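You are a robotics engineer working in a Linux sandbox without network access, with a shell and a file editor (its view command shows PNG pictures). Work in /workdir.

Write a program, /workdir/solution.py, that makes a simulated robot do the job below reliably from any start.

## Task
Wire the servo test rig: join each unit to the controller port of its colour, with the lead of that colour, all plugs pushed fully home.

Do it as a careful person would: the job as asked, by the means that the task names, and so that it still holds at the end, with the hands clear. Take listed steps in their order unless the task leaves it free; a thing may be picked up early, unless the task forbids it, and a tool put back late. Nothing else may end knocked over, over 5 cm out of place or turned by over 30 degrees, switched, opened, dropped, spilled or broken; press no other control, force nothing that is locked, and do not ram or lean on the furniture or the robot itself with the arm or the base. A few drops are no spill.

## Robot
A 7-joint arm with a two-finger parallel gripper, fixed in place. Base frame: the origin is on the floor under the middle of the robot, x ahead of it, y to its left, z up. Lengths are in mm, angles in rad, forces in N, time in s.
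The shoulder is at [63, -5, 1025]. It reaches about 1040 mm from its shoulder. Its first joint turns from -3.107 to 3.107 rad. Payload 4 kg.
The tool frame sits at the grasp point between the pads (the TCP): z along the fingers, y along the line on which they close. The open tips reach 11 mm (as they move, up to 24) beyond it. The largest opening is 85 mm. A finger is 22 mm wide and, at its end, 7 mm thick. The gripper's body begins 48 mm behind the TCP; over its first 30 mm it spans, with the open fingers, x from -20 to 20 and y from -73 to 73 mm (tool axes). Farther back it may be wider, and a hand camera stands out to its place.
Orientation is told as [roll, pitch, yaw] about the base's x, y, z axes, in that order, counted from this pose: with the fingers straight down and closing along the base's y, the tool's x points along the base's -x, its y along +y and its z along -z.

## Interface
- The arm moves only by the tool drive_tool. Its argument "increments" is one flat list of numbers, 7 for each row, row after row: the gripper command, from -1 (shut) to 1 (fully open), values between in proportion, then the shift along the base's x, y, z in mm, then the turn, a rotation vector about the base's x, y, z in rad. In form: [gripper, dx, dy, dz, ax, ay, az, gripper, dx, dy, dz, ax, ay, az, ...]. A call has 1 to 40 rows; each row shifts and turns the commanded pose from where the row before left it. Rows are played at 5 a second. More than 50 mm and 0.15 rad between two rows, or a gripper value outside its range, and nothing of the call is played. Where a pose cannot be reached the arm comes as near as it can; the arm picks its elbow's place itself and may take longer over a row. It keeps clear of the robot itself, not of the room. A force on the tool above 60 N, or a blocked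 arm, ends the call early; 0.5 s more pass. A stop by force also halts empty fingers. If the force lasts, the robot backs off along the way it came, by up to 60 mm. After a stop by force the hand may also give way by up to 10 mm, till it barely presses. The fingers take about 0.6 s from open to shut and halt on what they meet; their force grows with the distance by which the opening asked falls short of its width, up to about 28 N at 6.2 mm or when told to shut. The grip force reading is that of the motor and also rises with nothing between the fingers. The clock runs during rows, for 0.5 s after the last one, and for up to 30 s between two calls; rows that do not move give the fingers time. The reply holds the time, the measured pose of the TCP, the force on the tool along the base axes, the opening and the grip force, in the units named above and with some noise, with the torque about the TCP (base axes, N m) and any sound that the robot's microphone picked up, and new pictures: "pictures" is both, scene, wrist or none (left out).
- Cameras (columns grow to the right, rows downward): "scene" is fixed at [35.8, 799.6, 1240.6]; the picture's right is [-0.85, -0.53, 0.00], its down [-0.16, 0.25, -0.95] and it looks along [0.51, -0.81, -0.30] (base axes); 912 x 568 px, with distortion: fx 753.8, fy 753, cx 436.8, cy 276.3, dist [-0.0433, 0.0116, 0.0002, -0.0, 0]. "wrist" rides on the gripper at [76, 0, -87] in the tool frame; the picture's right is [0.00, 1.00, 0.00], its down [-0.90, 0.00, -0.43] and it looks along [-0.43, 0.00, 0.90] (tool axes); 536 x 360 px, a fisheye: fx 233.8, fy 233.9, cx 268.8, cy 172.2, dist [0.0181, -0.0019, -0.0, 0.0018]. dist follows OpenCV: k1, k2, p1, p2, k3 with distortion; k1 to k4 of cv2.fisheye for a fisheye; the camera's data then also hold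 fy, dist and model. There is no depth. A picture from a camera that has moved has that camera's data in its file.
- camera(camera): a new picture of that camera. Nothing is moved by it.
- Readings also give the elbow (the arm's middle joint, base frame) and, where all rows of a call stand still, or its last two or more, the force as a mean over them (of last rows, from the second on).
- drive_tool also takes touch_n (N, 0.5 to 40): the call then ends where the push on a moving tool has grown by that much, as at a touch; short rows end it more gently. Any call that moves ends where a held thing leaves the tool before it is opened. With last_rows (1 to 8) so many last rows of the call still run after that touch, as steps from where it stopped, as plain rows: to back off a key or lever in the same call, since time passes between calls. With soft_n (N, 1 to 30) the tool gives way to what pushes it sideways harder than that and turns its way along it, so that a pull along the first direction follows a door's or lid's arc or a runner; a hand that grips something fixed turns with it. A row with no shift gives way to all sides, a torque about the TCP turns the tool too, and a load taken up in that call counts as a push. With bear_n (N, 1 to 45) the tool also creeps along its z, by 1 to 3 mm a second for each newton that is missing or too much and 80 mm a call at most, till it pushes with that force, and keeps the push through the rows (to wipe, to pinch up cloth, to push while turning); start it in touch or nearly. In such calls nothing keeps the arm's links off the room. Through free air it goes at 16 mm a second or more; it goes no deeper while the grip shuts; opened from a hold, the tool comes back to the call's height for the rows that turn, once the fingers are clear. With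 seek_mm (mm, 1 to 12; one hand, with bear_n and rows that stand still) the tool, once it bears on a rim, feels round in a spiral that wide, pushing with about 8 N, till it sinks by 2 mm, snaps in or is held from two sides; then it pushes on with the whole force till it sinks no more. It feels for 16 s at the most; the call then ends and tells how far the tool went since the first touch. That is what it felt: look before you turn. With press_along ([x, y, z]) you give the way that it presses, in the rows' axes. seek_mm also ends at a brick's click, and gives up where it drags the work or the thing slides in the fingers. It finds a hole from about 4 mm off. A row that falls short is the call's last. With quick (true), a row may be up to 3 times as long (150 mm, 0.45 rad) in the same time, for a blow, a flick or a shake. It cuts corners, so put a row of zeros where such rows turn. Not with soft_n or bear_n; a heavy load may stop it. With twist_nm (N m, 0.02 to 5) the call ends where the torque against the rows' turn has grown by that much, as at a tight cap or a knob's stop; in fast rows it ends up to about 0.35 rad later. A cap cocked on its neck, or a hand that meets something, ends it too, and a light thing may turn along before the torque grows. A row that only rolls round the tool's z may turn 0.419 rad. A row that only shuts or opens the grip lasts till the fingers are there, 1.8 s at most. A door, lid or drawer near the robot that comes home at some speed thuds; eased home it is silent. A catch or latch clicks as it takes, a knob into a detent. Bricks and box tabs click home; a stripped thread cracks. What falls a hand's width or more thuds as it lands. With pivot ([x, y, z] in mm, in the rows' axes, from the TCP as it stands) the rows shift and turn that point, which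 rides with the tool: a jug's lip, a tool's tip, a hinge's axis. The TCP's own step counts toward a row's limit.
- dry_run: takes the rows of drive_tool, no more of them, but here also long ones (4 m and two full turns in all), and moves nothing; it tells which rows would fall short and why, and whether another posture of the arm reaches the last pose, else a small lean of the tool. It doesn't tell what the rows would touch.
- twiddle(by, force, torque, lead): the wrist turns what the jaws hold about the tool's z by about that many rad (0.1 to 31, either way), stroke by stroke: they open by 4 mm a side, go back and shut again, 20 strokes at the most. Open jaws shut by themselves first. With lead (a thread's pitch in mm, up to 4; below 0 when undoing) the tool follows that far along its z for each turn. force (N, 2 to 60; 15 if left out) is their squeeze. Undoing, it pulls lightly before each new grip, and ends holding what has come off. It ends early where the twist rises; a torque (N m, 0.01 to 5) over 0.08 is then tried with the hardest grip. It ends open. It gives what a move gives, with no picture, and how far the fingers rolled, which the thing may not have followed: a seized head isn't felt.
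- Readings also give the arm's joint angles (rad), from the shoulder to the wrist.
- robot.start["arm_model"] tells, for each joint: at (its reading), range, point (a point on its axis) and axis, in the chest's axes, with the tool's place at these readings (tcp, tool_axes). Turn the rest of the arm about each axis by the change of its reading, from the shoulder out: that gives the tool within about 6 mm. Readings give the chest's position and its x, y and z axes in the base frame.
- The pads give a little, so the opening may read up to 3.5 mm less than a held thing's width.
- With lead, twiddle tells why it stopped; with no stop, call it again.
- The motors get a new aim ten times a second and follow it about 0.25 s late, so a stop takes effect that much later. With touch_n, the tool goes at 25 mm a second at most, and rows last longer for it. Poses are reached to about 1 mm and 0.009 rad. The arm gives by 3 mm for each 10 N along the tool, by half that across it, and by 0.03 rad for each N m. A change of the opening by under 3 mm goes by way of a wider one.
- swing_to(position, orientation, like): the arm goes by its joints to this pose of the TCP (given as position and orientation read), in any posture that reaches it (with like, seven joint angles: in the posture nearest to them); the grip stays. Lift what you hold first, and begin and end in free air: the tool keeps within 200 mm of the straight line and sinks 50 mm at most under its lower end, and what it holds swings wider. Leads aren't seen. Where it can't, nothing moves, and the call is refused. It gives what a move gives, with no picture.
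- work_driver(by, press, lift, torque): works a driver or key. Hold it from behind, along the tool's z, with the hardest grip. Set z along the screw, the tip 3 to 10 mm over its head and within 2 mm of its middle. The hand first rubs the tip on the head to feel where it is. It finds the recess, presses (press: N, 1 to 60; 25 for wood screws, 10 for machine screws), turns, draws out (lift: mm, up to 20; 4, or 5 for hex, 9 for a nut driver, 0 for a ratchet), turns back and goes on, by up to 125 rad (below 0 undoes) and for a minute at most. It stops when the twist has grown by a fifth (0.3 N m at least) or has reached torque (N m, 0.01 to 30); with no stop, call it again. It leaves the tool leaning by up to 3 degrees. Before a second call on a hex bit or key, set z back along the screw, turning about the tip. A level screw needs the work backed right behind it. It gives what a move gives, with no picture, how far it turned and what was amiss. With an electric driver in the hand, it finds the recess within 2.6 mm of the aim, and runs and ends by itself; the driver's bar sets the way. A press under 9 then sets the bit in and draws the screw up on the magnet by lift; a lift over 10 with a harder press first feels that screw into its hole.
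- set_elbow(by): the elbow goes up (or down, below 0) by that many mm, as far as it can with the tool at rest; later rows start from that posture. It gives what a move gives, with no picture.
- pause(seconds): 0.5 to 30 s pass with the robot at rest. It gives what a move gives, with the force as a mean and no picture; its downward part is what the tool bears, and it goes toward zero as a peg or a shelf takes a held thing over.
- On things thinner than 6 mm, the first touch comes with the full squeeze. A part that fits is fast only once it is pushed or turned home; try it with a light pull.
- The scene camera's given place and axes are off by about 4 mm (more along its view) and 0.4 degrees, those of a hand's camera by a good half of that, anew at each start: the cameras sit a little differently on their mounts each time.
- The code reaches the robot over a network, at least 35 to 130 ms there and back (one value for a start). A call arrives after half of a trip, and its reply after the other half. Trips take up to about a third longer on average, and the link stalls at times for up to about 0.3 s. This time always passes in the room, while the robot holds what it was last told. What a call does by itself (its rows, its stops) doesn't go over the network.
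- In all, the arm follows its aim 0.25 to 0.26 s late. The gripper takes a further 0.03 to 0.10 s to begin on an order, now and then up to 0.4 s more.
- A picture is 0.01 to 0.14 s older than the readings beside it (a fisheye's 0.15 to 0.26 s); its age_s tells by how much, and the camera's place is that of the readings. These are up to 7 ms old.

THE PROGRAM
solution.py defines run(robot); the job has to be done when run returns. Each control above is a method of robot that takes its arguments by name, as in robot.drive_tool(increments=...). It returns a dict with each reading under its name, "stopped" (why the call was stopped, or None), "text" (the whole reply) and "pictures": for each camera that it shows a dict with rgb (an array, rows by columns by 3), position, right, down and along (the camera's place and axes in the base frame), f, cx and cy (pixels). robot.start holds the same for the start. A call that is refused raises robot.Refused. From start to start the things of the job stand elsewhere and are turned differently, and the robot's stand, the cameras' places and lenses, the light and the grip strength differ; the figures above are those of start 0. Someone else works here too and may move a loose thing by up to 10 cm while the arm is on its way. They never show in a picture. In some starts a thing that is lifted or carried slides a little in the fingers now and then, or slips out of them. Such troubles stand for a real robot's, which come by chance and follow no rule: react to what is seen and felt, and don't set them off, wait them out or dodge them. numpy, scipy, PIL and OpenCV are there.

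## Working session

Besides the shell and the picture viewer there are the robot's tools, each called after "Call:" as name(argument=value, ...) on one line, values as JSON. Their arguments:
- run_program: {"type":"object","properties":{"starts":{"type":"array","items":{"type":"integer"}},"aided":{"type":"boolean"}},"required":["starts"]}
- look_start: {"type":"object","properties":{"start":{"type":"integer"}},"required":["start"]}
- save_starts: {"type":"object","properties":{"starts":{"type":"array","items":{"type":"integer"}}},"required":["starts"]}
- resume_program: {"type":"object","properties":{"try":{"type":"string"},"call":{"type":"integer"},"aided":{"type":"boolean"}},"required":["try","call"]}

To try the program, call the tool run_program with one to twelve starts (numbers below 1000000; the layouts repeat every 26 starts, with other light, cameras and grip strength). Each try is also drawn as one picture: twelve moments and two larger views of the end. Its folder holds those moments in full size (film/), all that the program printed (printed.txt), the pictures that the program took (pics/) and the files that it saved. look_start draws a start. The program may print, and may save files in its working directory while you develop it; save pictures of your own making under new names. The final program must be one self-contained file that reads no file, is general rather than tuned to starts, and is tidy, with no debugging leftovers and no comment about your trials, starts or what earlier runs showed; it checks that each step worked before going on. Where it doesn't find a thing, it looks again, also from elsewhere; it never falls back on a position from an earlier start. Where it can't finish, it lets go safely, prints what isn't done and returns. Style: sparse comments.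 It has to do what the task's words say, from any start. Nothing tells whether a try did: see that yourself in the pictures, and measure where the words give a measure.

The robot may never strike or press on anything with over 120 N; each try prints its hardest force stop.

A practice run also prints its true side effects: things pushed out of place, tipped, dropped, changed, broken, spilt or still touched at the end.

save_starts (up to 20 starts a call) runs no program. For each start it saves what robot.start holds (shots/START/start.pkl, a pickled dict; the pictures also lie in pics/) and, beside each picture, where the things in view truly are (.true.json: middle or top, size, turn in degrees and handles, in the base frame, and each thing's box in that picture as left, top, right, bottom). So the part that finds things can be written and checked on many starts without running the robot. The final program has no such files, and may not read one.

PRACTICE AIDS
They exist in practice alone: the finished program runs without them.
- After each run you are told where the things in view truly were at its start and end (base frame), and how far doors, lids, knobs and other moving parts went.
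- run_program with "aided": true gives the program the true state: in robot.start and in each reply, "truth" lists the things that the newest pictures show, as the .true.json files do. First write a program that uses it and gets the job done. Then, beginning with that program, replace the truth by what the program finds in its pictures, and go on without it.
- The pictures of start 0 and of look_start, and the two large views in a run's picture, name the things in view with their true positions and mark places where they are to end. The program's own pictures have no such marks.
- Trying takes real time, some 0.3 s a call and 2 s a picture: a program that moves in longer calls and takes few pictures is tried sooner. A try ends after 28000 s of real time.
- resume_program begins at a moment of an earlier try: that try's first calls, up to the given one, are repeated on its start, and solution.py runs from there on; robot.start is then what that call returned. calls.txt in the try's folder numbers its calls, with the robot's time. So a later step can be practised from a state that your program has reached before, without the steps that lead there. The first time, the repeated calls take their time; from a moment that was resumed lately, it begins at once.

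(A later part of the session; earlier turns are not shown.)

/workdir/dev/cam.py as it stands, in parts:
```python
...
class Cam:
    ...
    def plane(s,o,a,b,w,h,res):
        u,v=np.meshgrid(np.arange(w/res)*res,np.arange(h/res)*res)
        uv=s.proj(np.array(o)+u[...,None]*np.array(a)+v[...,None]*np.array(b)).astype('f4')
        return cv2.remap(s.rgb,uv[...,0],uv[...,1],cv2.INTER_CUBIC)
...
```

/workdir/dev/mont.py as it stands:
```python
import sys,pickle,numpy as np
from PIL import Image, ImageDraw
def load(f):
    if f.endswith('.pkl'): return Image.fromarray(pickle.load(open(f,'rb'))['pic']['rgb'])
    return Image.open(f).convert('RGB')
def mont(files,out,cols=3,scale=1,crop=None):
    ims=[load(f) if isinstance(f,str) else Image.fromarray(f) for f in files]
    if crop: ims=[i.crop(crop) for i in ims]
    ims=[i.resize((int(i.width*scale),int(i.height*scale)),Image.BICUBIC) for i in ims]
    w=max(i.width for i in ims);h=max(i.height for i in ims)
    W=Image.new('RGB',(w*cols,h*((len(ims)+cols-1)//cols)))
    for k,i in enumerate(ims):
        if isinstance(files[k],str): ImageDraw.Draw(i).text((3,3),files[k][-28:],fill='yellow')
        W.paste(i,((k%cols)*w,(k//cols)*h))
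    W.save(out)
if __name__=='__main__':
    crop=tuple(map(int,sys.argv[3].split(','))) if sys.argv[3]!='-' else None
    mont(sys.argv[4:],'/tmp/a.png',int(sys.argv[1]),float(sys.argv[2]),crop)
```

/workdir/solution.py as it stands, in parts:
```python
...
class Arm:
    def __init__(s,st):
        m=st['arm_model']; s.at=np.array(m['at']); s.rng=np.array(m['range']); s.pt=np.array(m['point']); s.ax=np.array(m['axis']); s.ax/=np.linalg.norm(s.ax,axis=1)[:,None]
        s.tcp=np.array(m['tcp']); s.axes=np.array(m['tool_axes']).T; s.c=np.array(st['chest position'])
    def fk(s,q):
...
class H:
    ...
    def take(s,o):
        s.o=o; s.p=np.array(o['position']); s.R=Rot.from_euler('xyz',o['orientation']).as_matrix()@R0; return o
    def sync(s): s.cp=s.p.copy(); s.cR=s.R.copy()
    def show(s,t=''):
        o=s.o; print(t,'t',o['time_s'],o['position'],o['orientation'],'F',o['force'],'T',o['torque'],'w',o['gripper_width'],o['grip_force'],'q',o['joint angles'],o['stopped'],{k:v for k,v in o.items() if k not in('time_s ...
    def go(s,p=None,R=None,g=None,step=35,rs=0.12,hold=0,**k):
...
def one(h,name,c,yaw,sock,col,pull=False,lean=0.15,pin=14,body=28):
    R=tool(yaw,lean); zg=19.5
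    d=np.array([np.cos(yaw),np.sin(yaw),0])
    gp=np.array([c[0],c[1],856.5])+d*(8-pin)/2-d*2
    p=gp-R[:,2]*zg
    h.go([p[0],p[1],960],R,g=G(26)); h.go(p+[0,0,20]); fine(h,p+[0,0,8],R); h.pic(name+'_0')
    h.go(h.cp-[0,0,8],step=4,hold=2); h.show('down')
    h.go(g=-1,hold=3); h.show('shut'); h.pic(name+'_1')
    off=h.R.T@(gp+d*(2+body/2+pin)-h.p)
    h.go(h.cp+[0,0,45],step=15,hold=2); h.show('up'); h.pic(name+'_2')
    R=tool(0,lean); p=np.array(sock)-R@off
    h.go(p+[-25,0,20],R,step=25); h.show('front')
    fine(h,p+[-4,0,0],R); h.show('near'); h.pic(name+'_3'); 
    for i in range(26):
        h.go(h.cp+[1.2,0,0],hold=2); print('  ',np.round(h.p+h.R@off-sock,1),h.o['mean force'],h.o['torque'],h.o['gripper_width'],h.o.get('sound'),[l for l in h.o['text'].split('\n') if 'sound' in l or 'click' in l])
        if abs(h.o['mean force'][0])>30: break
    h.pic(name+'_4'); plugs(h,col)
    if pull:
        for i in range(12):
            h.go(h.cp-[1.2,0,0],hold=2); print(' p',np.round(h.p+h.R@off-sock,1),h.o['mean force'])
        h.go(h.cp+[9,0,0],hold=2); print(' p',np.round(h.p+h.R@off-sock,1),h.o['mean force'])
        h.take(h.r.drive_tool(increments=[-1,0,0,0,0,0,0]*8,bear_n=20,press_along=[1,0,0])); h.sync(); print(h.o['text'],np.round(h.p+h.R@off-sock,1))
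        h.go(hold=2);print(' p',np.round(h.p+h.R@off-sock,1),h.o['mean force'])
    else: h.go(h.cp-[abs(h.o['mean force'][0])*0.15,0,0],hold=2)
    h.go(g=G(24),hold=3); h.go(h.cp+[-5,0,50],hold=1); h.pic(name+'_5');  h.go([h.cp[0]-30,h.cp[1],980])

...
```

View /tmp/a.png

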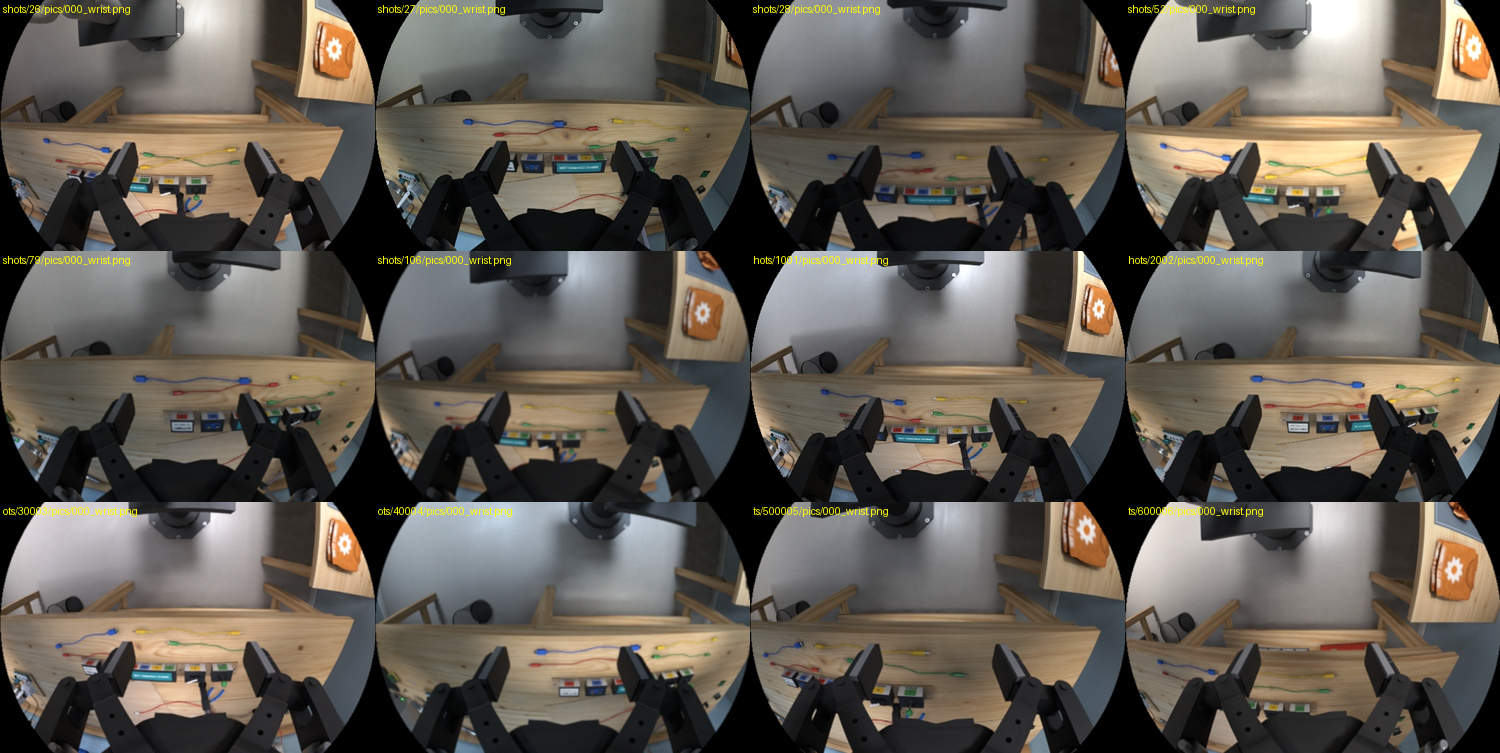

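```bash
cd /workdir/dev; cat > p1.py <<'E'
"""Wire the servo test rig: each lead joins a unit to the controller port of its colour."""
from dataclasses import dataclass

import cv2
import numpy as np
from scipy import ndimage
from scipy.optimize import least_squares
from scipy.spatial.transform import Rotation

UP = np.array([0.0, 0.0, 1.0])
FINGERS_DOWN = np.diag([-1.0, 1.0, -1.0])

# Colours as (log R/G, log B/G); those of the leads are counted from the wood's.
WOOD = np.array([0.15, -0.23])
HUES = {"green": (-0.62, -0.15), "yellow": (0.02, -0.72), "blue": (-0.66, 0.88), "red": (0.68, 0.20)}

# Sizes of the parts, in mm.
PORT_OFFSETS = {"green": 63.0, "yellow": 21.0, "blue": -21.0, "red": -63.0}
SOCKET_HEIGHT = 30.0
REACH = 712.0
WRIST_TO_TCP = 309.5


class Trouble(Exception):
    """A step did not work out."""


def unit(v):
    return v / (np.linalg.norm(v) + 1e-12)


def wrap(angle):
    return (angle + np.pi) % (2 * np.pi) - np.pi


def heading(yaw):
    return np.array([np.cos(yaw), np.sin(yaw), 0.0])


def turned(yaw, rise=0.0, roll=0.0):
    return Rotation.from_euler("xyz", [roll, -rise, yaw]).as_matrix()


def tool_axes(yaw, lean, roll=0.0):
    """Fingers down and leaning forward along the heading, the camera behind them."""
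    return turned(yaw, lean, roll) @ FINGERS_DOWN


class Arm:
    # Wrist turned over: joint 7 then has its free range around "camera toward the robot".
    POSTURE = np.array([0.35, 0.1, 0.4, 1.8, 2.7, -0.95, 0.15])

    def __init__(self, robot):
        self.robot = robot
        self.model = robot.start["arm_model"]
        self.chest = np.array(robot.start["chest position"])
        self.shoulder = self.chest + [self.model["point"][0][0], 0.0, 0.0]
        self.opening = 85.0
        self._read(robot.start)
        self.aim, self.aim_axes = self.position, self.axes

    def _read(self, reply):
        self.reply = reply
        self.position = np.array(reply["position"])
        self.axes = Rotation.from_euler("xyz", reply["orientation"]).as_matrix() @ FINGERS_DOWN
        self.force = np.array(reply.get("mean force", reply["force"]))
        self.width = reply["gripper_width"]
        self.joints = np.array(reply["joint angles"])

    def _forward(self, joints):
        axes, shift = np.eye(3), np.zeros(3)
        for axis, point, by in zip(self.model["axis"], self.model["point"], joints - self.model["at"]):
            turn = Rotation.from_rotvec(unit(np.array(axis)) * by).as_matrix()
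            shift = shift + axes @ (point - turn @ point)
            axes = axes @ turn
        return axes @ self.model["tcp"] + shift + self.chest, axes @ np.array(self.model["tool_axes"]).T

    def take_posture(self):
        for steps in (1, 3, 6):
            try:
                for joints in np.linspace(self.joints, self.POSTURE, steps + 1)[1:]:
                    position, axes = self._forward(joints)
                    angles = Rotation.from_matrix(axes @ FINGERS_DOWN).as_euler("xyz")
                    self._read(self.robot.swing_to(position=position.tolist(), orientation=angles.tolist(),
                                                   like=joints.tolist()))
                    self.aim, self.aim_axes = self.position, self.axes
            except self.robot.Refused:
                continue
            if np.abs(self.joints - self.POSTURE).max() < 0.6:
                return
        raise Trouble("the arm does not get into its working posture")

    def stretch(self, position, axes):
        return np.linalg.norm(position - WRIST_TO_TCP * axes[:, 2] - self.shoulder)

    def within_reach(self, position, axes):
        position = np.array(position, float)
        while self.stretch(position, axes) > REACH:
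            position -= 5 * unit((position - self.shoulder) * [1, 1, 0])
        return position

    def follow(self, path, opening=None, step=45.0, turn=0.14, rest=0, **options):
        """Drives through (position, axes) pairs; returns whether it got through without a stop."""
        if opening is not None:
            self.opening = opening
        grip = float(np.clip(self.opening / 42.5 - 1, -1, 1))
        rows = []
        for position, axes in path:
            shift = position - self.aim
            spin = Rotation.from_matrix(axes @ self.aim_axes.T).as_rotvec()
            count = int(np.ceil(max(np.linalg.norm(shift) / step, np.linalg.norm(spin) / turn) - 1e-6))
            rows += [[grip, *(shift / count), *(spin / count)] for _ in range(count)]
            self.aim, self.aim_axes = np.array(position, float), axes
        rows += [[grip] + [0.0] * 6] * (rest if rows else max(rest, 1))
        picture = options.pop("pictures", "none")
        for first in range(0, len(rows), 40):
            last = first + 40 >= len(rows)
            flat = [float(v) for row in rows[first:first + 40] for v in row]
            self._read(self.robot.drive_tool(increments=flat, pictures=picture if last else "none", **options))
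            if self.reply["stopped"]:
                self.aim, self.aim_axes = self.position, self.axes
                return False
        return True

    def go(self, position, axes=None, **options):
        return self.follow([(np.array(position, float), self.aim_axes if axes is None else axes)], **options)

    def grip(self, opening, rest=2, **options):
        return self.follow([], opening=opening, rest=rest, **options)

    def picture(self):
        pictures = self.reply.get("pictures") or {}
        return pictures.get("wrist") or self.robot.camera(camera="wrist")["pictures"]["wrist"]


class View:
    """One picture of the hand's camera, with how much each pixel has of each lead colour."""

    # Where the open fingers stand in the picture, in focal lengths from its middle.
    FINGERS = np.array([(-1.2, 0.26), (-0.56, 0.26), (-0.46, 0.07), (-0.27, 0.07), (-0.27, 0.52)])

    def __init__(self, picture, mount):
        self.rgb = picture["rgb"]
        self.given_place = np.array(picture["position"], float)
        u, _, vt = np.linalg.svd(np.array([picture["right"], picture["down"], picture["along"]], float))
        self.given_axes = u @ vt
        self.focal = np.array([picture["f"], picture.get("fy", picture["f"])])
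        self.middle = np.array([picture["cx"], picture["cy"]])
        self.bend = np.array(picture["dist"][:4])
        self.correct(mount)

        rows, cols = np.indices(self.rgb.shape[:2])
        self.clear = (np.hypot(cols - self.middle[0], rows - self.middle[1]) < self.middle[0] - 12).astype("u1")
        outline = np.vstack([self.FINGERS, self.FINGERS[::-1] * [-1, 1], [(1.2, 1.0), (-1.2, 1.0)]])
        cv2.fillPoly(self.clear, [(outline * self.focal + self.middle).astype("i4")], 0)

        logs = np.log(cv2.GaussianBlur(self.rgb.astype("f4"), (0, 0), 0.5) + 8)
        chroma = np.dstack([logs[..., 0] - logs[..., 1], logs[..., 2] - logs[..., 1]])
        wood, sample = WOOD, chroma[self.clear > 0][::7]
        for _ in range(2):
            near = sample[np.linalg.norm(sample - wood, axis=1) < 0.12]
            wood = np.median(near, axis=0) if len(near) > 200 else wood
        self.maps = {}
        for colour, hue in HUES.items():
            length = np.hypot(*hue)
            along = (chroma - wood) @ hue / length
            across = np.abs((chroma - wood) @ [-hue[1], hue[0]]) / length
            gate = np.clip((0.12 + 0.45 * along - across) / 0.1, 0, 1)
            self.maps[colour] = (np.clip(along / length, 0, 1.3) * gate).astype("f4")

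    def correct(self, mount):
        self.place = self.given_place + self.given_axes.T @ mount[:3]
        self.axes = Rotation.from_rotvec(mount[3:]).as_matrix() @ self.given_axes

    def project(self, points):
        local = (points - self.place) @ self.axes.T
        radius = np.hypot(local[..., 0], local[..., 1]) + 1e-9
        angle = np.arctan2(radius, local[..., 2])
        bent = angle * (1 + angle ** 2 * np.polyval(self.bend[::-1], angle ** 2))
        return local[..., :2] * (bent / radius)[..., None] * self.focal + self.middle

    def pixels(self, points):
        return self.project(points).astype("f4").reshape(-1, points.shape[-2], 2)

    def sample(self, image, points, pixels=None):
        pixels = self.pixels(points) if pixels is None else pixels
        return cv2.remap(image, pixels, None, cv2.INTER_LINEAR).reshape(points.shape[:-1])


class Rig:
    """Frame of the row of sockets: 'side' runs to the left, 'out' from their faces toward the robot."""

    def __init__(self, middle, yaw):
        self.middle, self.yaw = np.array(middle, float), yaw
        self.inward, self.left = heading(yaw), heading(yaw + np.pi / 2)
        self.bench = self.middle[2] - SOCKET_HEIGHT
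        self.sockets = {}

    def point(self, side, out, height):
        side, out, height = (np.asarray(v, float)[..., None] for v in (side, out, height))
        return self.middle + side * self.left - out * self.inward + (height - SOCKET_HEIGHT) * UP

    def local(self, points):
        offset = points - self.middle
        return np.stack([offset @ self.left, -offset @ self.inward, offset[..., 2] + SOCKET_HEIGHT], -1)


def mean_colour(views, colour, points):
    total, seen = np.zeros(points.shape[:-1]), np.zeros(points.shape[:-1])
    for view in views:
        pixels = view.pixels(points)
        clear = view.sample(view.clear, points, pixels)
        total += np.minimum(view.sample(view.maps[colour], points, pixels), 0.7) * clear
        seen += clear
    return total / 0.7 / np.maximum(seen, 2)


def find_controller(views, middle, spans, step, yaws=(0.0,)):
    """Searches a box for the four colour patches in a row; returns the best Rig and its score."""
    grid = np.stack(np.meshgrid(*[m + np.arange(-s, s + 1e-6, step) for m, s in zip(middle, spans)]), -1)
    best = None, -1.0
    for yaw in yaws:
        left = heading(yaw + np.pi / 2)
        each = [sum(mean_colour(views, colour, grid + (offset + by) * left + up * UP)
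                    for by, up in ((-11, 5), (11, 5), (-11, -5), (11, -5))) / 4
                for colour, offset in PORT_OFFSETS.items()]
        score = ndimage.uniform_filter((np.mean(each, 0) + np.min(each, 0)) / 2, 2 if step > 4 else 3)
        peak = np.unravel_index(np.argmax(score), score.shape)
        if score[peak] > best[1]:
            best = Rig(grid[peak], yaw), score[peak]
    return best


def find_unit(views, rig, colour):
    side = np.arange(-380.0, 381.0)
    near = [[v for v in views if abs(rig.local(v.place)[0] - s) < 230] for s in side[::20]]
    score = np.zeros(len(side))
    for k, group in enumerate(near):
        part = side[20 * k:20 * k + 20]
        across, up = np.meshgrid([-14.0, -10.0, 10.0, 14.0], [-6.0, 0.0, 6.0])
        points = rig.point(part[:, None] + across.ravel(), 0.0, SOCKET_HEIGHT + up.ravel())
        score[20 * k:20 * k + 20] = mean_colour(group, colour, points).mean(1)
    score = ndimage.uniform_filter1d(score * (np.abs(side) > 95), 7)
    if score.max() < 0.4:
        raise Trouble(f"the {colour} unit is not found")
    return rig.point(side[np.argmax(score)], 0.0, SOCKET_HEIGHT)


def patch_middle(view, rig, colour, guess):
    """Pixel of the middle of a socket's colour patch, or None if the patch isn't wholly in sight."""
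    grain = 0.25
    across, up = np.meshgrid(np.arange(-27, 27, grain), np.arange(-22, 22, grain))
    points = guess + across[..., None] * rig.left + up[..., None] * UP
    pixels = view.pixels(points)
    amount = view.sample(view.maps[colour], points, pixels)
    level = np.percentile(amount[(np.abs(across) < 14) & (np.abs(up) < 9)], 70)
    count, labels, stats, _ = cv2.connectedComponentsWithStats((amount > 0.5 * level).astype("u1"))
    if level < 0.4 or count < 2:
        return None
    k = 1 + np.argmax(stats[1:, cv2.CC_STAT_AREA])
    blob = labels == k
    moments = cv2.moments(cv2.convexHull(np.argwhere(blob)[:, ::-1].astype("i4")))
    wide, high = stats[k, 2:4] * grain
    whole = 28 < wide < 37 and 18 < high < 27 and moments["m00"] * grain ** 2 > 0.86 * wide * high
    if not whole or not view.sample(view.clear, points, pixels)[blob].all():
        return None
    col, row = moments["m10"] / moments["m00"], moments["m01"] / moments["m00"]
    return view.project(guess + (across[0, 0] + col * grain) * rig.left + (up[0, 0] + row * grain) * UP)


def calibrate(views, rig):
    """Fits the sockets' places and the camera's true seat on the hand together. Returns (rig, mount)."""
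    keys = [(colour, end) for colour in HUES for end in ("port", "unit")]
    places = np.array([rig.point(PORT_OFFSETS[colour], 0.0, SOCKET_HEIGHT) if end == "port"
                       else find_unit(views, rig, colour) for colour, end in keys])
    mount = np.zeros(6)
    for _ in range(3):
        sights = [(view, k, patch_middle(view, rig, keys[k][0], places[k])) for view in views
                  for k in range(len(keys)) if np.linalg.norm(view.place - places[k]) < 290]
        sights = [sight for sight in sights if sight[2] is not None]

        def misfit(values):
            for view in views:
                view.correct(values[:6])
            points = values[8:].reshape(-1, 3)
            local = Rig(points.mean(0), values[6]).local(points)
            errors = [view.project(points[k]) - pixel for view, k, pixel in sights]
            return np.concatenate(errors + [values[:3] * 0.05, values[3:6] * 30, local[:, 1] * 0.4,
                                            (points[:, 2] - values[7]) * 0.8, (points - places).ravel() * 0.002])

        fit = least_squares(misfit, np.r_[mount, rig.yaw, rig.middle[2], places.ravel()],
                            loss="soft_l1", f_scale=0.3, x_scale="jac")
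        errors = misfit(fit.x)[:2 * len(sights)]
        mount, places = fit.x[:6], fit.x[8:].reshape(-1, 3)
        rig = Rig(places[::2].mean(0), fit.x[6])
    unseen = [key for k, key in enumerate(keys) if not any(sight[1] == k for sight in sights)]
    if unseen or len(sights) < 16 or np.median(np.abs(errors)) > 0.4:
        raise Trouble(f"the sockets are not seen well enough {unseen or ''}")
    rig.sockets = dict(zip(keys, places))
    rig.quality = len(sights), np.median(np.abs(errors))
    return rig, mount
E
cat > d1.py <<'E'


SURVEY = [(215, 45, 125, 0.0, 0.45), (190, 45, 110, -0.7, 0.15), (75, 35, 120, 0.6, 0.4), (0, 75, 115, 0.0, 0.0),
          (-75, 35, 120, -0.6, 0.4), (-190, 45, 110, 0.7, 0.15), (-215, 45, 125, 0.0, 0.45)]
def run(robot):
    import pickle,time
    arm=Arm(robot); arm.take_posture(); mount=np.zeros(6); D={}
    def shot(name,p,R,**k):
        arm.go(arm.within_reach(p,R),R,rest=2,pictures='wrist',**k); P=arm.picture()
        D[name]=dict(pic=P,p=arm.position,R=arm.axes,truth=arm.reply.get('truth'),q=arm.joints)
        if arm.reply['stopped'] or np.linalg.norm(arm.position-arm.aim)>4: print(name,'off',arm.position-arm.aim,arm.reply['stopped'],arm.joints)
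        return View(P,mount)
    V=[shot(f'o{i}',[520,y,1080],tool_axes(0,0.3)) for i,y in enumerate((-70,70))]
    t=time.process_time(); rig,sc=find_controller(V,[660,0,880],[160,220,48],8); print(rig.middle,sc,time.process_time()-t)
    V=[shot(f's{i}',rig.point(s,o,h),tool_axes(rig.yaw+y,l)) for i,(s,o,h,y,l) in enumerate(SURVEY)]
    try:
        rig,sc=find_controller(V[2:5],rig.middle,[24,12,24],2,rig.yaw+np.arange(-2,3)*0.06)
        rig,mount=calibrate(V,rig); print(np.round(rig.middle,1),round(rig.yaw,4),np.round(mount,3),rig.quality)
    except Trouble as e: print(e)
    for i,(s,o,h,l) in enumerate([(-280,75,125,0.15),(-95,150,130,0.3),(95,75,125,0.15),(280,150,130,0.3)]):
        shot(f'l{i}',rig.point(s,o,h),tool_axes(rig.yaw,l))
    th={(t['name'],tuple(t['centre'])):t for d in D.values() for t in (d['truth']['things'] if isinstance(d['truth'],dict) else d['truth']) if 'plug' in t['name']}
    for col in HUES:
        ps=[t for t in th.values() if t['name']==col+' plug']; ps.sort(key=lambda t:abs(t['centre'][1]-rig.middle[1]))
        c=np.array(ps[0]['centre']); yaw=np.radians(ps[0]['yaw'])+np.pi/2*np.sign(c[1]-ps[-1]['centre'][1])
        R=tool_axes(yaw,0.15); p=c-R[:,2]*19.5
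        arm.follow([(p+[0,0,80],R)],opening=24); shot('h'+col,p+[0,0,44],R); arm.go(p+[0,0,80],tool_axes(0,0.15))
    S=robot.start['pictures']['scene']
    if abs(S['position'][1]-799.6)<1:
        R=tool_axes(-1.0,0); arm.go([450,300,1100],R); 
        for w in (13,24):
            arm.go([260,450,1130],R,opening=w,rest=3,pictures='scene'); D[f'g{w}']=dict(pic=arm.reply['pictures']['scene'],p=arm.position,R=arm.axes,w=arm.width)
        arm.go([260,450,1130],tool_axes(0.57,0),opening=13,rest=3,pictures='scene'); D['gs']=dict(pic=arm.reply['pictures']['scene'],p=arm.position,R=arm.axes,w=arm.width)
    pickle.dump(D,open('D.pkl','wb'))
E
cat p1.py d1.py > ../solution.py; python3 - <<'E'
import sys,time; sys.path.insert(0,'/workdir')
from solution import *
import pickle
V=[View(pickle.load(open(f'../runs/005_start0/s{i}.pkl','rb'))['pic'],np.zeros(6)) for i in range(8)]
t=time.time()
rig,sc=find_controller([View(pickle.load(open(f'../runs/003_start0/a0.pkl','rb'))['pic'],np.zeros(6)),V[3]],[660,0,880],[160,220,48],8); print(rig.middle,sc,time.time()-t)
rig,sc=find_controller(V[2:6],rig.middle,[24,12,24],2,rig.yaw+np.arange(-2,3)*0.06);print(rig.middle,rig.yaw,sc,time.time()-t)
rig,m=calibrate(V,rig); print(rig.middle,rig.yaw,m,rig.quality,time.time()-t); print(np.round(list(rig.sockets.values()),1))
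E
```

```text
[652.  36. 832.] 0.5498316057673948 0.6399374008178711
[628.  38. 856.] 0.0 0.6636087483813292 1.1373355388641357
Traceback (most recent call last):
  File "<stdin>", line 8, in <module>
  File "/workdir/solution.py", line 298, in calibrate
    raise Trouble(f"the sockets are not seen well enough {unseen or ''}")
solution.Trouble: the sockets are not seen well enough [('blue', 'unit')]
```

```bash
cd /workdir/dev; python3 - <<'E'
import sys,time; sys.path.insert(0,'/workdir')
from solution import *
import pickle
V=[View(pickle.load(open(f'../runs/005_start0/s{i}.pkl','rb'))['pic'],np.zeros(6)) for i in range(8)]
t=time.time()
rig,sc=find_controller([View(pickle.load(open(f'../runs/003_start0/a0.pkl','rb'))['pic'],np.zeros(6)),V[4]],[660,0,880],[160,220,48],8); print(rig.middle,sc,time.time()-t)
rig,sc=find_controller(V[2:6],rig.middle,[24,12,24],2,rig.yaw+np.arange(-2,3)*0.06);print(rig.middle,rig.yaw,sc,time.time()-t)
rig,m=calibrate(V,rig); print(rig.middle,rig.yaw,m,rig.quality,time.time()-t); print(np.round(list(rig.sockets.values()),1))
E
```

```text
[620.  44. 880.] 0.6361018350955305 0.36774754524230957
[610.  38. 880.] 0.0 0.9649290968225638 1.201296091079712
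[613.12625621  40.18080145 881.16758707] -0.00037251794212064224 [ 1.28883623e+00  2.35613622e+00  1.66627947e+00  3.01581143e-03
 -2.88478769e-03  1.56980317e-03] (34, np.float64(0.06717712729707159)) 5.3065643310546875
[[ 613.3  103.1  881.1]
 [ 613.4  280.2  881.1]
 [ 613.1   61.2  881.3]
 [ 613.2  188.1  881.1]
 [ 613.1   19.1  881.2]
 [ 613.1 -108.1  881.2]
 [ 613.1  -22.7  881.1]
 [ 613.2 -200.1  881. ]]
```

Call:
run_program(starts=[0,21,13,7,14,23,40004,52], aided=true)

```text
start 0: the program ran to its end; ended at 87 s after 30 calls; force stops 0; side effects: none; picture: runs/007_start0/film.png
truly, at the start (base frame, mm): green lead middle [547.0, 267.0, 853.0]; green plug middle [552.0, 413.0, 856.0], turned 7.0 degrees; green plug middle [518.0, 122.0, 856.0], turned -11.0 degrees; yellow lead middle [532.0, 245.0, 856.0]; yellow plug middle [499.0, 391.0, 856.0], turned 8.0 degrees; yellow plug middle [573.0, 102.0, 856.0], turned 8.0 degrees; blue lead middle [497.0, -170.0, 853.0]; blue plug middle [508.0, -23.0, 856.0], turned -4.0 degrees; blue plug middle [487.0, -316.0, 856.0], turned -4.0 degrees; red lead middle [585.0, -147.0, 853.0]; red plug middle [585.0, -1.0, 856.0], turned 0.0 degrees; red plug middle [586.0, -294.0, 856.0], turned 0.0 degrees
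truly, at the end (base frame, mm): green lead middle [547.0, 267.0, 853.0]; green plug middle [552.0, 413.0, 856.0], turned 7.0 degrees; green plug middle [518.0, 122.0, 856.0], turned -11.0 degrees; yellow lead middle [532.0, 245.0, 856.0]; yellow plug middle [499.0, 391.0, 856.0], turned 8.0 degrees; yellow plug middle [573.0, 102.0, 856.0], turned 8.0 degrees; blue lead middle [497.0, -170.0, 853.0]; blue plug middle [508.0, -23.0, 856.0], turned -4.0 degrees; blue plug middle [487.0, -316.0, 856.0], turned -4.0 degrees; red lead middle [585.0, -147.0, 853.0]; red plug middle [585.0, -1.0, 856.0], turned 0.0 degrees; red plug middle [586.0, -294.0, 856.0], turned 0.0 degrees
truly, parts that move: wire cutters handle turns from 0 (shut) to 22 (open) degrees: -0 at the start, -0 to -0 on the way, -0 at the end
[620.  44. 872.] 0.6331226421590129 0.3120842799999999
[613.4  40.3 880.7] -0.0012 [ 1.047e+00  1.983e+00  2.091e+00  4.000e-03 -5.000e-03  2.000e-03] (24, np.float64(0.07204349736818472))

start 21: the program ran to its end; ended at 75 s after 26 calls; force stops 0; side effects: none; picture: runs/007_start21/film.png
truly, at the start (base frame, mm): green lead middle [646.0, 159.0, 853.0]; green plug middle [642.0, 308.0, 856.0], turned 1.0 degrees; green plug middle [648.0, 10.0, 856.0], turned 1.0 degrees; yellow lead middle [608.0, 145.0, 853.0]; yellow plug middle [602.0, 294.0, 856.0], turned 3.0 degrees; yellow plug middle [616.0, -4.0, 856.0], turned 3.0 degrees; blue lead middle [592.0, -284.0, 853.0]; blue plug middle [591.0, -137.0, 856.0], turned 0.0 degrees; blue plug middle [593.0, -430.0, 856.0], turned 0.0 degrees; red lead middle [641.0, -296.0, 853.0]; red plug middle [646.0, -149.0, 856.0], turned -1.0 degrees; red plug middle [638.0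, -442.0, 856.0], turned -1.0 degrees
truly, at the end (base frame, mm): green lead middle [646.0, 159.0, 853.0]; green plug middle [642.0, 308.0, 856.0], turned 1.0 degrees; green plug middle [648.0, 10.0, 856.0], turned 1.0 degrees; yellow lead middle [608.0, 145.0, 853.0]; yellow plug middle [602.0, 294.0, 856.0], turned 3.0 degrees; yellow plug middle [616.0, -4.0, 856.0], turned 3.0 degrees; blue lead middle [592.0, -284.0, 853.0]; blue plug middle [591.0, -137.0, 856.0], turned 0.0 degrees; blue plug middle [593.0, -430.0, 856.0], turned 0.0 degrees; red lead middle [641.0, -296.0, 853.0]; red plug middle [646.0, -149.0, 856.0], turned -1.0 degrees; red plug middle [638.0, -442.0, 856.0], turned -1.0 degrees; plywood sheet middle [1013.0, -193.0, 851.0], turned -74.0 degrees; wire cutters middle [903.0, 152.0, 855.0], turned -21.0 degrees; wire cutters handle middle [902.0, 184.0, 856.0], turned to -0.0 degrees (shut 0.0, open 22.0)
truly, parts that move: wire cutters handle turns from 0 (shut) to 22 (open) degrees: -0 at the start, -0 to -0 on the way, -0 at the end
[732. -60. 872.] 0.4270001998000745 0.27554021799999995
[712.5 -60.  881.3] -0.0009 [-1.800e-01 -7.320e-01 -2.994e+00 -0.000e+00 -2.000e-03  4.000e-03] (24, np.float64(0.09311693394118237))

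start 13: the program ran to its end; ended at 69 s after 26 calls; force stops 0; side effects: none; picture: runs/007_start13/film.png
truly, at the start (base frame, mm): green lead middle [681.0, 210.0, 853.0]; green plug middle [709.0, 356.0, 856.0], turned -11.0 degrees; green plug middle [652.0, 64.0, 856.0], turned -11.0 degrees; yellow lead middle [602.0, 223.0, 853.0]; yellow plug middle [614.0, 372.0, 856.0], turned -4.0 degrees; yellow plug middle [592.0, 75.0, 856.0], turned -4.0 degrees; blue lead middle [594.0, -202.0, 853.0]; blue plug middle [608.0, -57.0, 856.0], turned -5.0 degrees; blue plug middle [581.0, -348.0, 856.0], turned -5.0 degrees; red lead middle [685.0, -153.0, 853.0]; red plug middle [686.0, -6.0, 856.0], turned 0.0 degrees; red plug middle [684.0, -300.0, 856.0], turned 0.0 degrees
truly, at the end (base frame, mm): green lead middle [681.0, 210.0, 853.0]; green plug middle [709.0, 356.0, 856.0], turned -11.0 degrees; green plug middle [652.0, 64.0, 856.0], turned -11.0 degrees; yellow lead middle [602.0, 223.0, 853.0]; yellow plug middle [614.0, 372.0, 856.0], turned -4.0 degrees; yellow plug middle [592.0, 75.0, 856.0], turned -4.0 degrees; blue lead middle [594.0, -202.0, 853.0]; blue plug middle [608.0, -57.0, 856.0], turned -5.0 degrees; blue plug middle [581.0, -348.0, 856.0], turned -5.0 degrees; red lead middle [685.0, -153.0, 853.0]; red plug middle [686.0, -6.0, 856.0], turned 0.0 degrees; red plug middle [684.0, -300.0, 856.0], turned 0.0 degrees; wire cutters middle [903.0, 202.0, 855.0], turned -21.0 degrees; wire cutters handle middle [902.0, 234.0, 856.0], turned to -0.0 degrees (shut 0.0, open 22.0); plywood sheet middle [1013.0, -144.0, 851.0], turned -74.0 degrees; camera tripod middle [1055.0, 211.0, 1115.0], turned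 -39.0 degrees
truly, parts that move: wire cutters handle turns from 0 (shut) to 22 (open) degrees: -0 at the start, -0 to -0 on the way, -0 at the end
[764. -12. 832.] 0.5255223145650234 0.287873912
s1 off [0. 0. 0.] stopped in row 8: the arm was blocked (hand on something outside); the commanded pose is now the measured one [ 0.621  1.     0.817  0.819  2.532 -1.393 -0.674]
the yellow unit is not found
l3 off [-1.2  3.6  1.4] None [ 0.991  0.674  0.75   1.45   2.742 -0.913 -0.225]

start 7: the program ran to its end; ended at 75 s after 26 calls; force stops 0; side effects: none; picture: runs/007_start7/film.png
truly, at the start (base frame, mm): green lead middle [613.0, 275.0, 853.0]; green plug middle [603.0, 424.0, 856.0], turned 4.0 degrees; green plug middle [622.0, 126.0, 856.0], turned 4.0 degrees; yellow lead middle [542.0, 304.0, 853.0]; yellow plug middle [552.0, 453.0, 856.0], turned -4.0 degrees; yellow plug middle [534.0, 155.0, 856.0], turned -4.0 degrees; blue lead middle [537.0, -154.0, 853.0]; blue plug middle [537.0, -8.0, 856.0], turned 0.0 degrees; blue plug middle [538.0, -301.0, 856.0], turned 0.0 degrees; red lead middle [588.0, -145.0, 853.0]; red plug middle [572.0, 1.0, 856.0], turned 6.0 degrees; red plug middle [604.0, -291.0, 856.0], turned 6.0 degrees
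truly, at the end (base frame, mm): green lead middle [613.0, 275.0, 853.0]; green plug middle [603.0, 424.0, 856.0], turned 4.0 degrees; green plug middle [622.0, 126.0, 856.0], turned 4.0 degrees; yellow lead middle [542.0, 304.0, 853.0]; yellow plug middle [552.0, 453.0, 856.0], turned -4.0 degrees; yellow plug middle [534.0, 155.0, 856.0], turned -4.0 degrees; blue lead middle [537.0, -154.0, 853.0]; blue plug middle [537.0, -8.0, 856.0], turned 0.0 degrees; blue plug middle [538.0, -301.0, 856.0], turned 0.0 degrees; red lead middle [588.0, -145.0, 853.0]; red plug middle [572.0, 1.0, 856.0], turned 6.0 degrees; red plug middle [604.0, -291.0, 856.0], turned 6.0 degrees; plywood sheet middle [963.0, -44.0, 851.0], turned -74.0 degrees; wire cutters middle [853.0, 302.0, 855.0], turned -21.0 degrees; wire cutters handle middle [852.0, 334.0, 856.0], turned to -0.0 degrees (shut 0.0, open 22.0)
truly, parts that move: wire cutters handle turns from 0 (shut) to 22 (open) degrees: -0 at the start, -0 to -0 on the way, -0 at the end
[676. 100. 872.] 0.6326429993074661 0.34849068100000014
[663.6  90.1 880.6] -0.0002 [-7.270e-01  1.501e+00 -8.430e-01  1.000e-03 -1.000e-03  0.000e+00] (22, np.float64(0.10624957192395357))

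start 14: the program ran to its end; ended at 78 s after 26 calls; force stops 0; side effects: none; picture: runs/007_start14/film.png
truly, at the start (base frame, mm): green lead middle [510.0, 215.0, 853.0]; green plug middle [489.0, 362.0, 856.0], turned 8.0 degrees; green plug middle [529.0, 67.0, 856.0], turned 8.0 degrees; yellow lead middle [475.0, 279.0, 853.0]; yellow plug middle [472.0, 428.0, 856.0], turned 1.0 degrees; yellow plug middle [478.0, 130.0, 856.0], turned 1.0 degrees; blue lead middle [487.0, -229.0, 853.0]; blue plug middle [447.0, -88.0, 856.0], turned 19.0 degrees; blue plug middle [516.0, -372.0, 856.0], turned 10.0 degrees; red lead middle [478.0, -113.0, 853.0]; red plug middle [464.0, 33.0, 856.0], turned 6.0 degrees; red plug middle [490.0, -259.0, 856.0], turned 5.0 degrees
truly, at the end (base frame, mm): green lead middle [510.0, 215.0, 853.0]; green plug middle [489.0, 362.0, 856.0], turned 8.0 degrees; green plug middle [529.0, 67.0, 856.0], turned 8.0 degrees; yellow lead middle [475.0, 279.0, 853.0]; yellow plug middle [472.0, 428.0, 856.0], turned 1.0 degrees; yellow plug middle [478.0, 130.0, 856.0], turned 1.0 degrees; blue lead middle [487.0, -229.0, 853.0]; blue plug middle [447.0, -88.0, 856.0], turned 19.0 degrees; blue plug middle [516.0, -372.0, 856.0], turned 10.0 degrees; red lead middle [478.0, -113.0, 853.0]; red plug middle [464.0, 33.0, 856.0], turned 6.0 degrees; red plug middle [490.0, -259.0, 856.0], turned 5.0 degrees; wire cutters middle [753.0, 252.0, 855.0], turned -21.0 degrees; wire cutters handle middle [752.0, 284.0, 856.0], turned to -0.0 degrees (shut 0.0, open 22.0); plywood sheet middle [863.0, -94.0, 851.0], turned -74.0 degrees
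truly, parts that move: wire cutters handle turns from 0 (shut) to 22 (open) degrees: -0 at the start, -0 to -0 on the way, -0 at the end
[572.  44. 872.] 0.5459510946889169 0.235517623
[563.5  40.  880.7] 0.0003 [ 1.991e+00  1.168e+00 -1.435e+00  1.000e-03 -6.000e-03 -0.000e+00] (22, np.float64(0.08052385936237272))

start 23: the program ran to its end; ended at 70 s after 26 calls; force stops 0; side effects: none; picture: runs/007_start23/film.png
truly, at the start (base frame, mm): green lead middle [573.0, 354.0, 853.0]; green plug middle [600.0, 501.0, 856.0], turned -11.0 degrees; green plug middle [545.0, 208.0, 856.0], turned -11.0 degrees; yellow lead middle [502.0, 297.0, 853.0]; yellow plug middle [499.0, 446.0, 856.0], turned 1.0 degrees; yellow plug middle [506.0, 149.0, 856.0], turned 1.0 degrees; blue lead middle [534.0, -66.0, 853.0]; blue plug middle [482.0, 68.0, 856.0], turned 10.0 degrees; blue plug middle [597.0, -197.0, 856.0], turned 23.0 degrees; red lead middle [491.0, -64.0, 855.0]; red plug middle [541.0, 68.0, 856.0], turned -33.0 degrees; red plug middle [501.0, -208.0, 856.0], turned 15.0 degrees
truly, at the end (base frame, mm): green lead middle [573.0, 354.0, 853.0]; green plug middle [600.0, 501.0, 856.0], turned -11.0 degrees; green plug middle [545.0, 208.0, 856.0], turned -11.0 degrees; yellow lead middle [502.0, 297.0, 853.0]; yellow plug middle [499.0, 446.0, 856.0], turned 1.0 degrees; yellow plug middle [506.0, 149.0, 856.0], turned 1.0 degrees; blue lead middle [534.0, -66.0, 853.0]; blue plug middle [482.0, 68.0, 856.0], turned 10.0 degrees; blue plug middle [597.0, -197.0, 856.0], turned 23.0 degrees; red lead middle [491.0, -64.0, 855.0]; red plug middle [541.0, 68.0, 856.0], turned -33.0 degrees; red plug middle [501.0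, -208.0, 856.0], turned 15.0 degrees; wire cutters middle [803.0, 352.0, 855.0], turned -21.0 degrees; plywood sheet middle [913.0, 6.0, 851.0], turned -74.0 degrees; wire cutters handle middle [802.0, 384.0, 856.0], turned to -0.0 degrees (shut 0.0, open 22.0)
truly, parts that move: wire cutters handle turns from 0 (shut) to 22 (open) degrees: -0 at the start, -0 to -0 on the way, -0 at the end
[620. 148. 872.] 0.6047806343614428 0.246832948
[613.  140.2 881.8] -0.0009 [ 0.382  1.337  1.02   0.005 -0.003 -0.003] (23, np.float64(0.07283597855727919))

start 40004: the program ran to its end; ended at 68 s after 26 calls; force stops 0; side effects: none; picture: runs/007_start40004/film.png
truly, at the start (base frame, mm): green lead middle [643.0, 198.0, 853.0]; green plug middle [653.0, 347.0, 856.0], turned -4.0 degrees; green plug middle [631.0, 50.0, 856.0], turned -4.0 degrees; yellow lead middle [585.0, 202.0, 853.0]; yellow plug middle [577.0, 351.0, 856.0], turned 3.0 degrees; yellow plug middle [593.0, 54.0, 856.0], turned 3.0 degrees; blue lead middle [592.0, -190.0, 853.0]; blue plug middle [588.0, -44.0, 856.0], turned 2.0 degrees; blue plug middle [598.0, -337.0, 856.0], turned 2.0 degrees; red lead middle [641.0, -216.0, 853.0]; red plug middle [631.0, -70.0, 856.0], turned 4.0 degrees; red plug middle [652.0, -362.0, 856.0], turned 4.0 degrees
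truly, at the end (base frame, mm): green lead middle [643.0, 198.0, 853.0]; green plug middle [653.0, 347.0, 856.0], turned -4.0 degrees; green plug middle [631.0, 50.0, 856.0], turned -4.0 degrees; yellow lead middle [585.0, 202.0, 853.0]; yellow plug middle [577.0, 351.0, 856.0], turned 3.0 degrees; yellow plug middle [593.0, 54.0, 856.0], turned 3.0 degrees; blue lead middle [592.0, -190.0, 853.0]; blue plug middle [588.0, -44.0, 856.0], turned 2.0 degrees; blue plug middle [598.0, -337.0, 856.0], turned 2.0 degrees; red lead middle [641.0, -216.0, 853.0]; red plug middle [631.0, -70.0, 856.0], turned 4.0 degrees; red plug middle [652.0, -362.0, 856.0], turned 4.0 degrees; wire cutters middle [903.0, 202.0, 855.0], turned -21.0 degrees; wire cutters handle middle [902.0, 234.0, 856.0], turned to -0.0 degrees (shut 0.0, open 22.0); plywood sheet middle [1013.0, -144.0, 851.0], turned -74.0 degrees
truly, parts that move: wire cutters handle turns from 0 (shut) to 22 (open) degrees: -0 at the start, -0 to -0 on the way, -0 at the end
[764.  -4. 832.] 0.456677243402461 0.23317641
s1 off [-4.3 22.5  4.5] None [ 0.606  1.037  0.826  0.752  2.541 -1.426 -0.738]
s2 off [0. 0. 0.] stopped in row 6: the arm was blocked (hand on something outside); the commanded pose is now the measured one [ 0.552  0.935  0.757  0.979  2.512 -1.196 -0.204]
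s3 off [-4.  39.5 -3.8] None [ 0.288  0.923  0.668  0.951  2.564 -1.433  0.298]
s4 off [-6.4 39.  -3.9] None [ 0.476  0.84   0.902  1.344  2.48  -0.873 -0.089]
s5 off [-4.5 35.  -0.4] None [-0.169  0.998  0.449  0.724  2.615 -1.466  1.227]
s6 off [-5.5 37.4 -5.3] None [-0.087  0.757  0.524  1.321  2.36  -0.881  0.913]
the green unit is not found
l0 off [-4.04503769 37.8988507  -5.1       ] None [-0.166  0.827  0.642  1.061  2.545 -1.312  0.742]
l1 off [-6.77333839 37.53445032 -4.9       ] None [ 0.298  0.463  0.658  1.738  2.599 -0.819  0.593]
l2 off [-4.63154012 39.57364822 -6.9       ] None [ 0.527  0.768  0.661  1.199  2.616 -1.18   0.115]
l3 off [-6.95984082 36.60924785 -5.1       ] None [ 0.984  0.723  0.733  1.33   2.7   -0.974 -0.264]
hgreen off [-6.2032734  34.39305488 -4.98103602] None [ 0.738  0.911  1.094  1.279  2.473 -1.312 -1.316]
hyellow off [-7.54749074 36.68995001 -4.38103602] None [ 0.834  0.824  1.091  1.457  2.52  -1.204 -1.189]
hblue off [-8.70169865 35.41226843 -4.58103602] None [ 0.042  0.661  0.253  1.372  2.841 -1.222  1.934]
hred off [-7.4032734  35.30694512 -4.08103602] None [ 0.03   0.782  0.34   1.15   2.782 -1.353  2.012]

start 52: the program ran to its end; ended at 71 s after 26 calls; force stops 0; side effects: none; picture: runs/007_start52/film.png
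truly, at the start (base frame, mm): green lead middle [547.0, 267.0, 853.0]; green plug middle [552.0, 413.0, 856.0], turned 7.0 degrees; green plug middle [518.0, 122.0, 856.0], turned -11.0 degrees; yellow lead middle [532.0, 245.0, 856.0]; yellow plug middle [499.0, 391.0, 856.0], turned 8.0 degrees; yellow plug middle [573.0, 102.0, 856.0], turned 8.0 degrees; blue lead middle [497.0, -170.0, 853.0]; blue plug middle [508.0, -23.0, 856.0], turned -4.0 degrees; blue plug middle [487.0, -316.0, 856.0], turned -4.0 degrees; red lead middle [585.0, -147.0, 853.0]; red plug middle [585.0, -1.0, 856.0], turned 0.0 degrees; red plug middle [586.0, -294.0, 856.0], turned 0.0 degrees
truly, at the end (base frame, mm): green lead middle [547.0, 267.0, 853.0]; green plug middle [552.0, 413.0, 856.0], turned 7.0 degrees; green plug middle [518.0, 122.0, 856.0], turned -11.0 degrees; yellow lead middle [532.0, 245.0, 856.0]; yellow plug middle [499.0, 391.0, 856.0], turned 8.0 degrees; yellow plug middle [573.0, 102.0, 856.0], turned 8.0 degrees; blue lead middle [497.0, -170.0, 853.0]; blue plug middle [508.0, -23.0, 856.0], turned -4.0 degrees; blue plug middle [487.0, -316.0, 856.0], turned -4.0 degrees; red lead middle [585.0, -147.0, 853.0]; red plug middle [585.0, -1.0, 856.0], turned 0.0 degrees; red plug middle [586.0, -294.0, 856.0], turned 0.0 degrees; wire cutters middle [803.0, 252.0, 855.0], turned -21.0 degrees; plywood sheet middle [913.0, -94.0, 851.0], turned -74.0 degrees; wire cutters handle middle [802.0, 284.0, 856.0], turned to -0.0 degrees (shut 0.0, open 22.0)
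truly, parts that move: wire cutters handle turns from 0 (shut) to 22 (open) degrees: -0 at the start, -0 to -0 on the way, -0 at the end
[620.  44. 880.] 0.6208677998664112 0.23177820299999996
[613.   39.7 880.8] -0.0003 [ 5.600e-01  1.480e+00 -1.545e+00  1.000e-03  2.000e-03 -0.000e+00] (24, np.float64(0.0741165316116934))
```

```bash
cd /workdir/dev; python3 - <<'E'
import pickle,numpy as np,cv2
from mont import mont
from cam import Cam
D={s:pickle.load(open(f'../runs/007_start{s}/D.pkl','rb')) for s in (0,13,21,40004)}
mont([D[13]['o0']['pic']['rgb'],D[40004]['o1']['pic']['rgb'],D[21]['l2']['pic']['rgb']],'/tmp/a.png',3,0.9)
ims=[]
for k in ('g13','g24','gs'):
    d=D[0][k]; c=Cam(d['pic']); R=d['R']; a=R[:,1] if k!='gs' else R[:,0]
    im=c.plane(d['p']-a*100-R[:,2]*130,a,R[:,2],200,170,1/3.)
    im=(255*(im/255.)**0.55).astype('u1')
    for j in range(0,200,10):
        cv2.line(im,(j*3,500),(j*3,510),(255,255,0))
        if j%20==0: cv2.putText(im,str(j-100),(j*3-8,497),0,0.35,(255,255,0))
    for j in range(0,170,10):
        cv2.putText(im,str(j-130),(0,j*3+4),0,0.35,(255,255,0))
        for i in range(0,200,10): cv2.circle(im,(i*3,j*3),1,(255,0,0),-1)
    ims.append(im)
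mont(ims,'/tmp/b.png',3,1)
E
```

```text
(no output)
```

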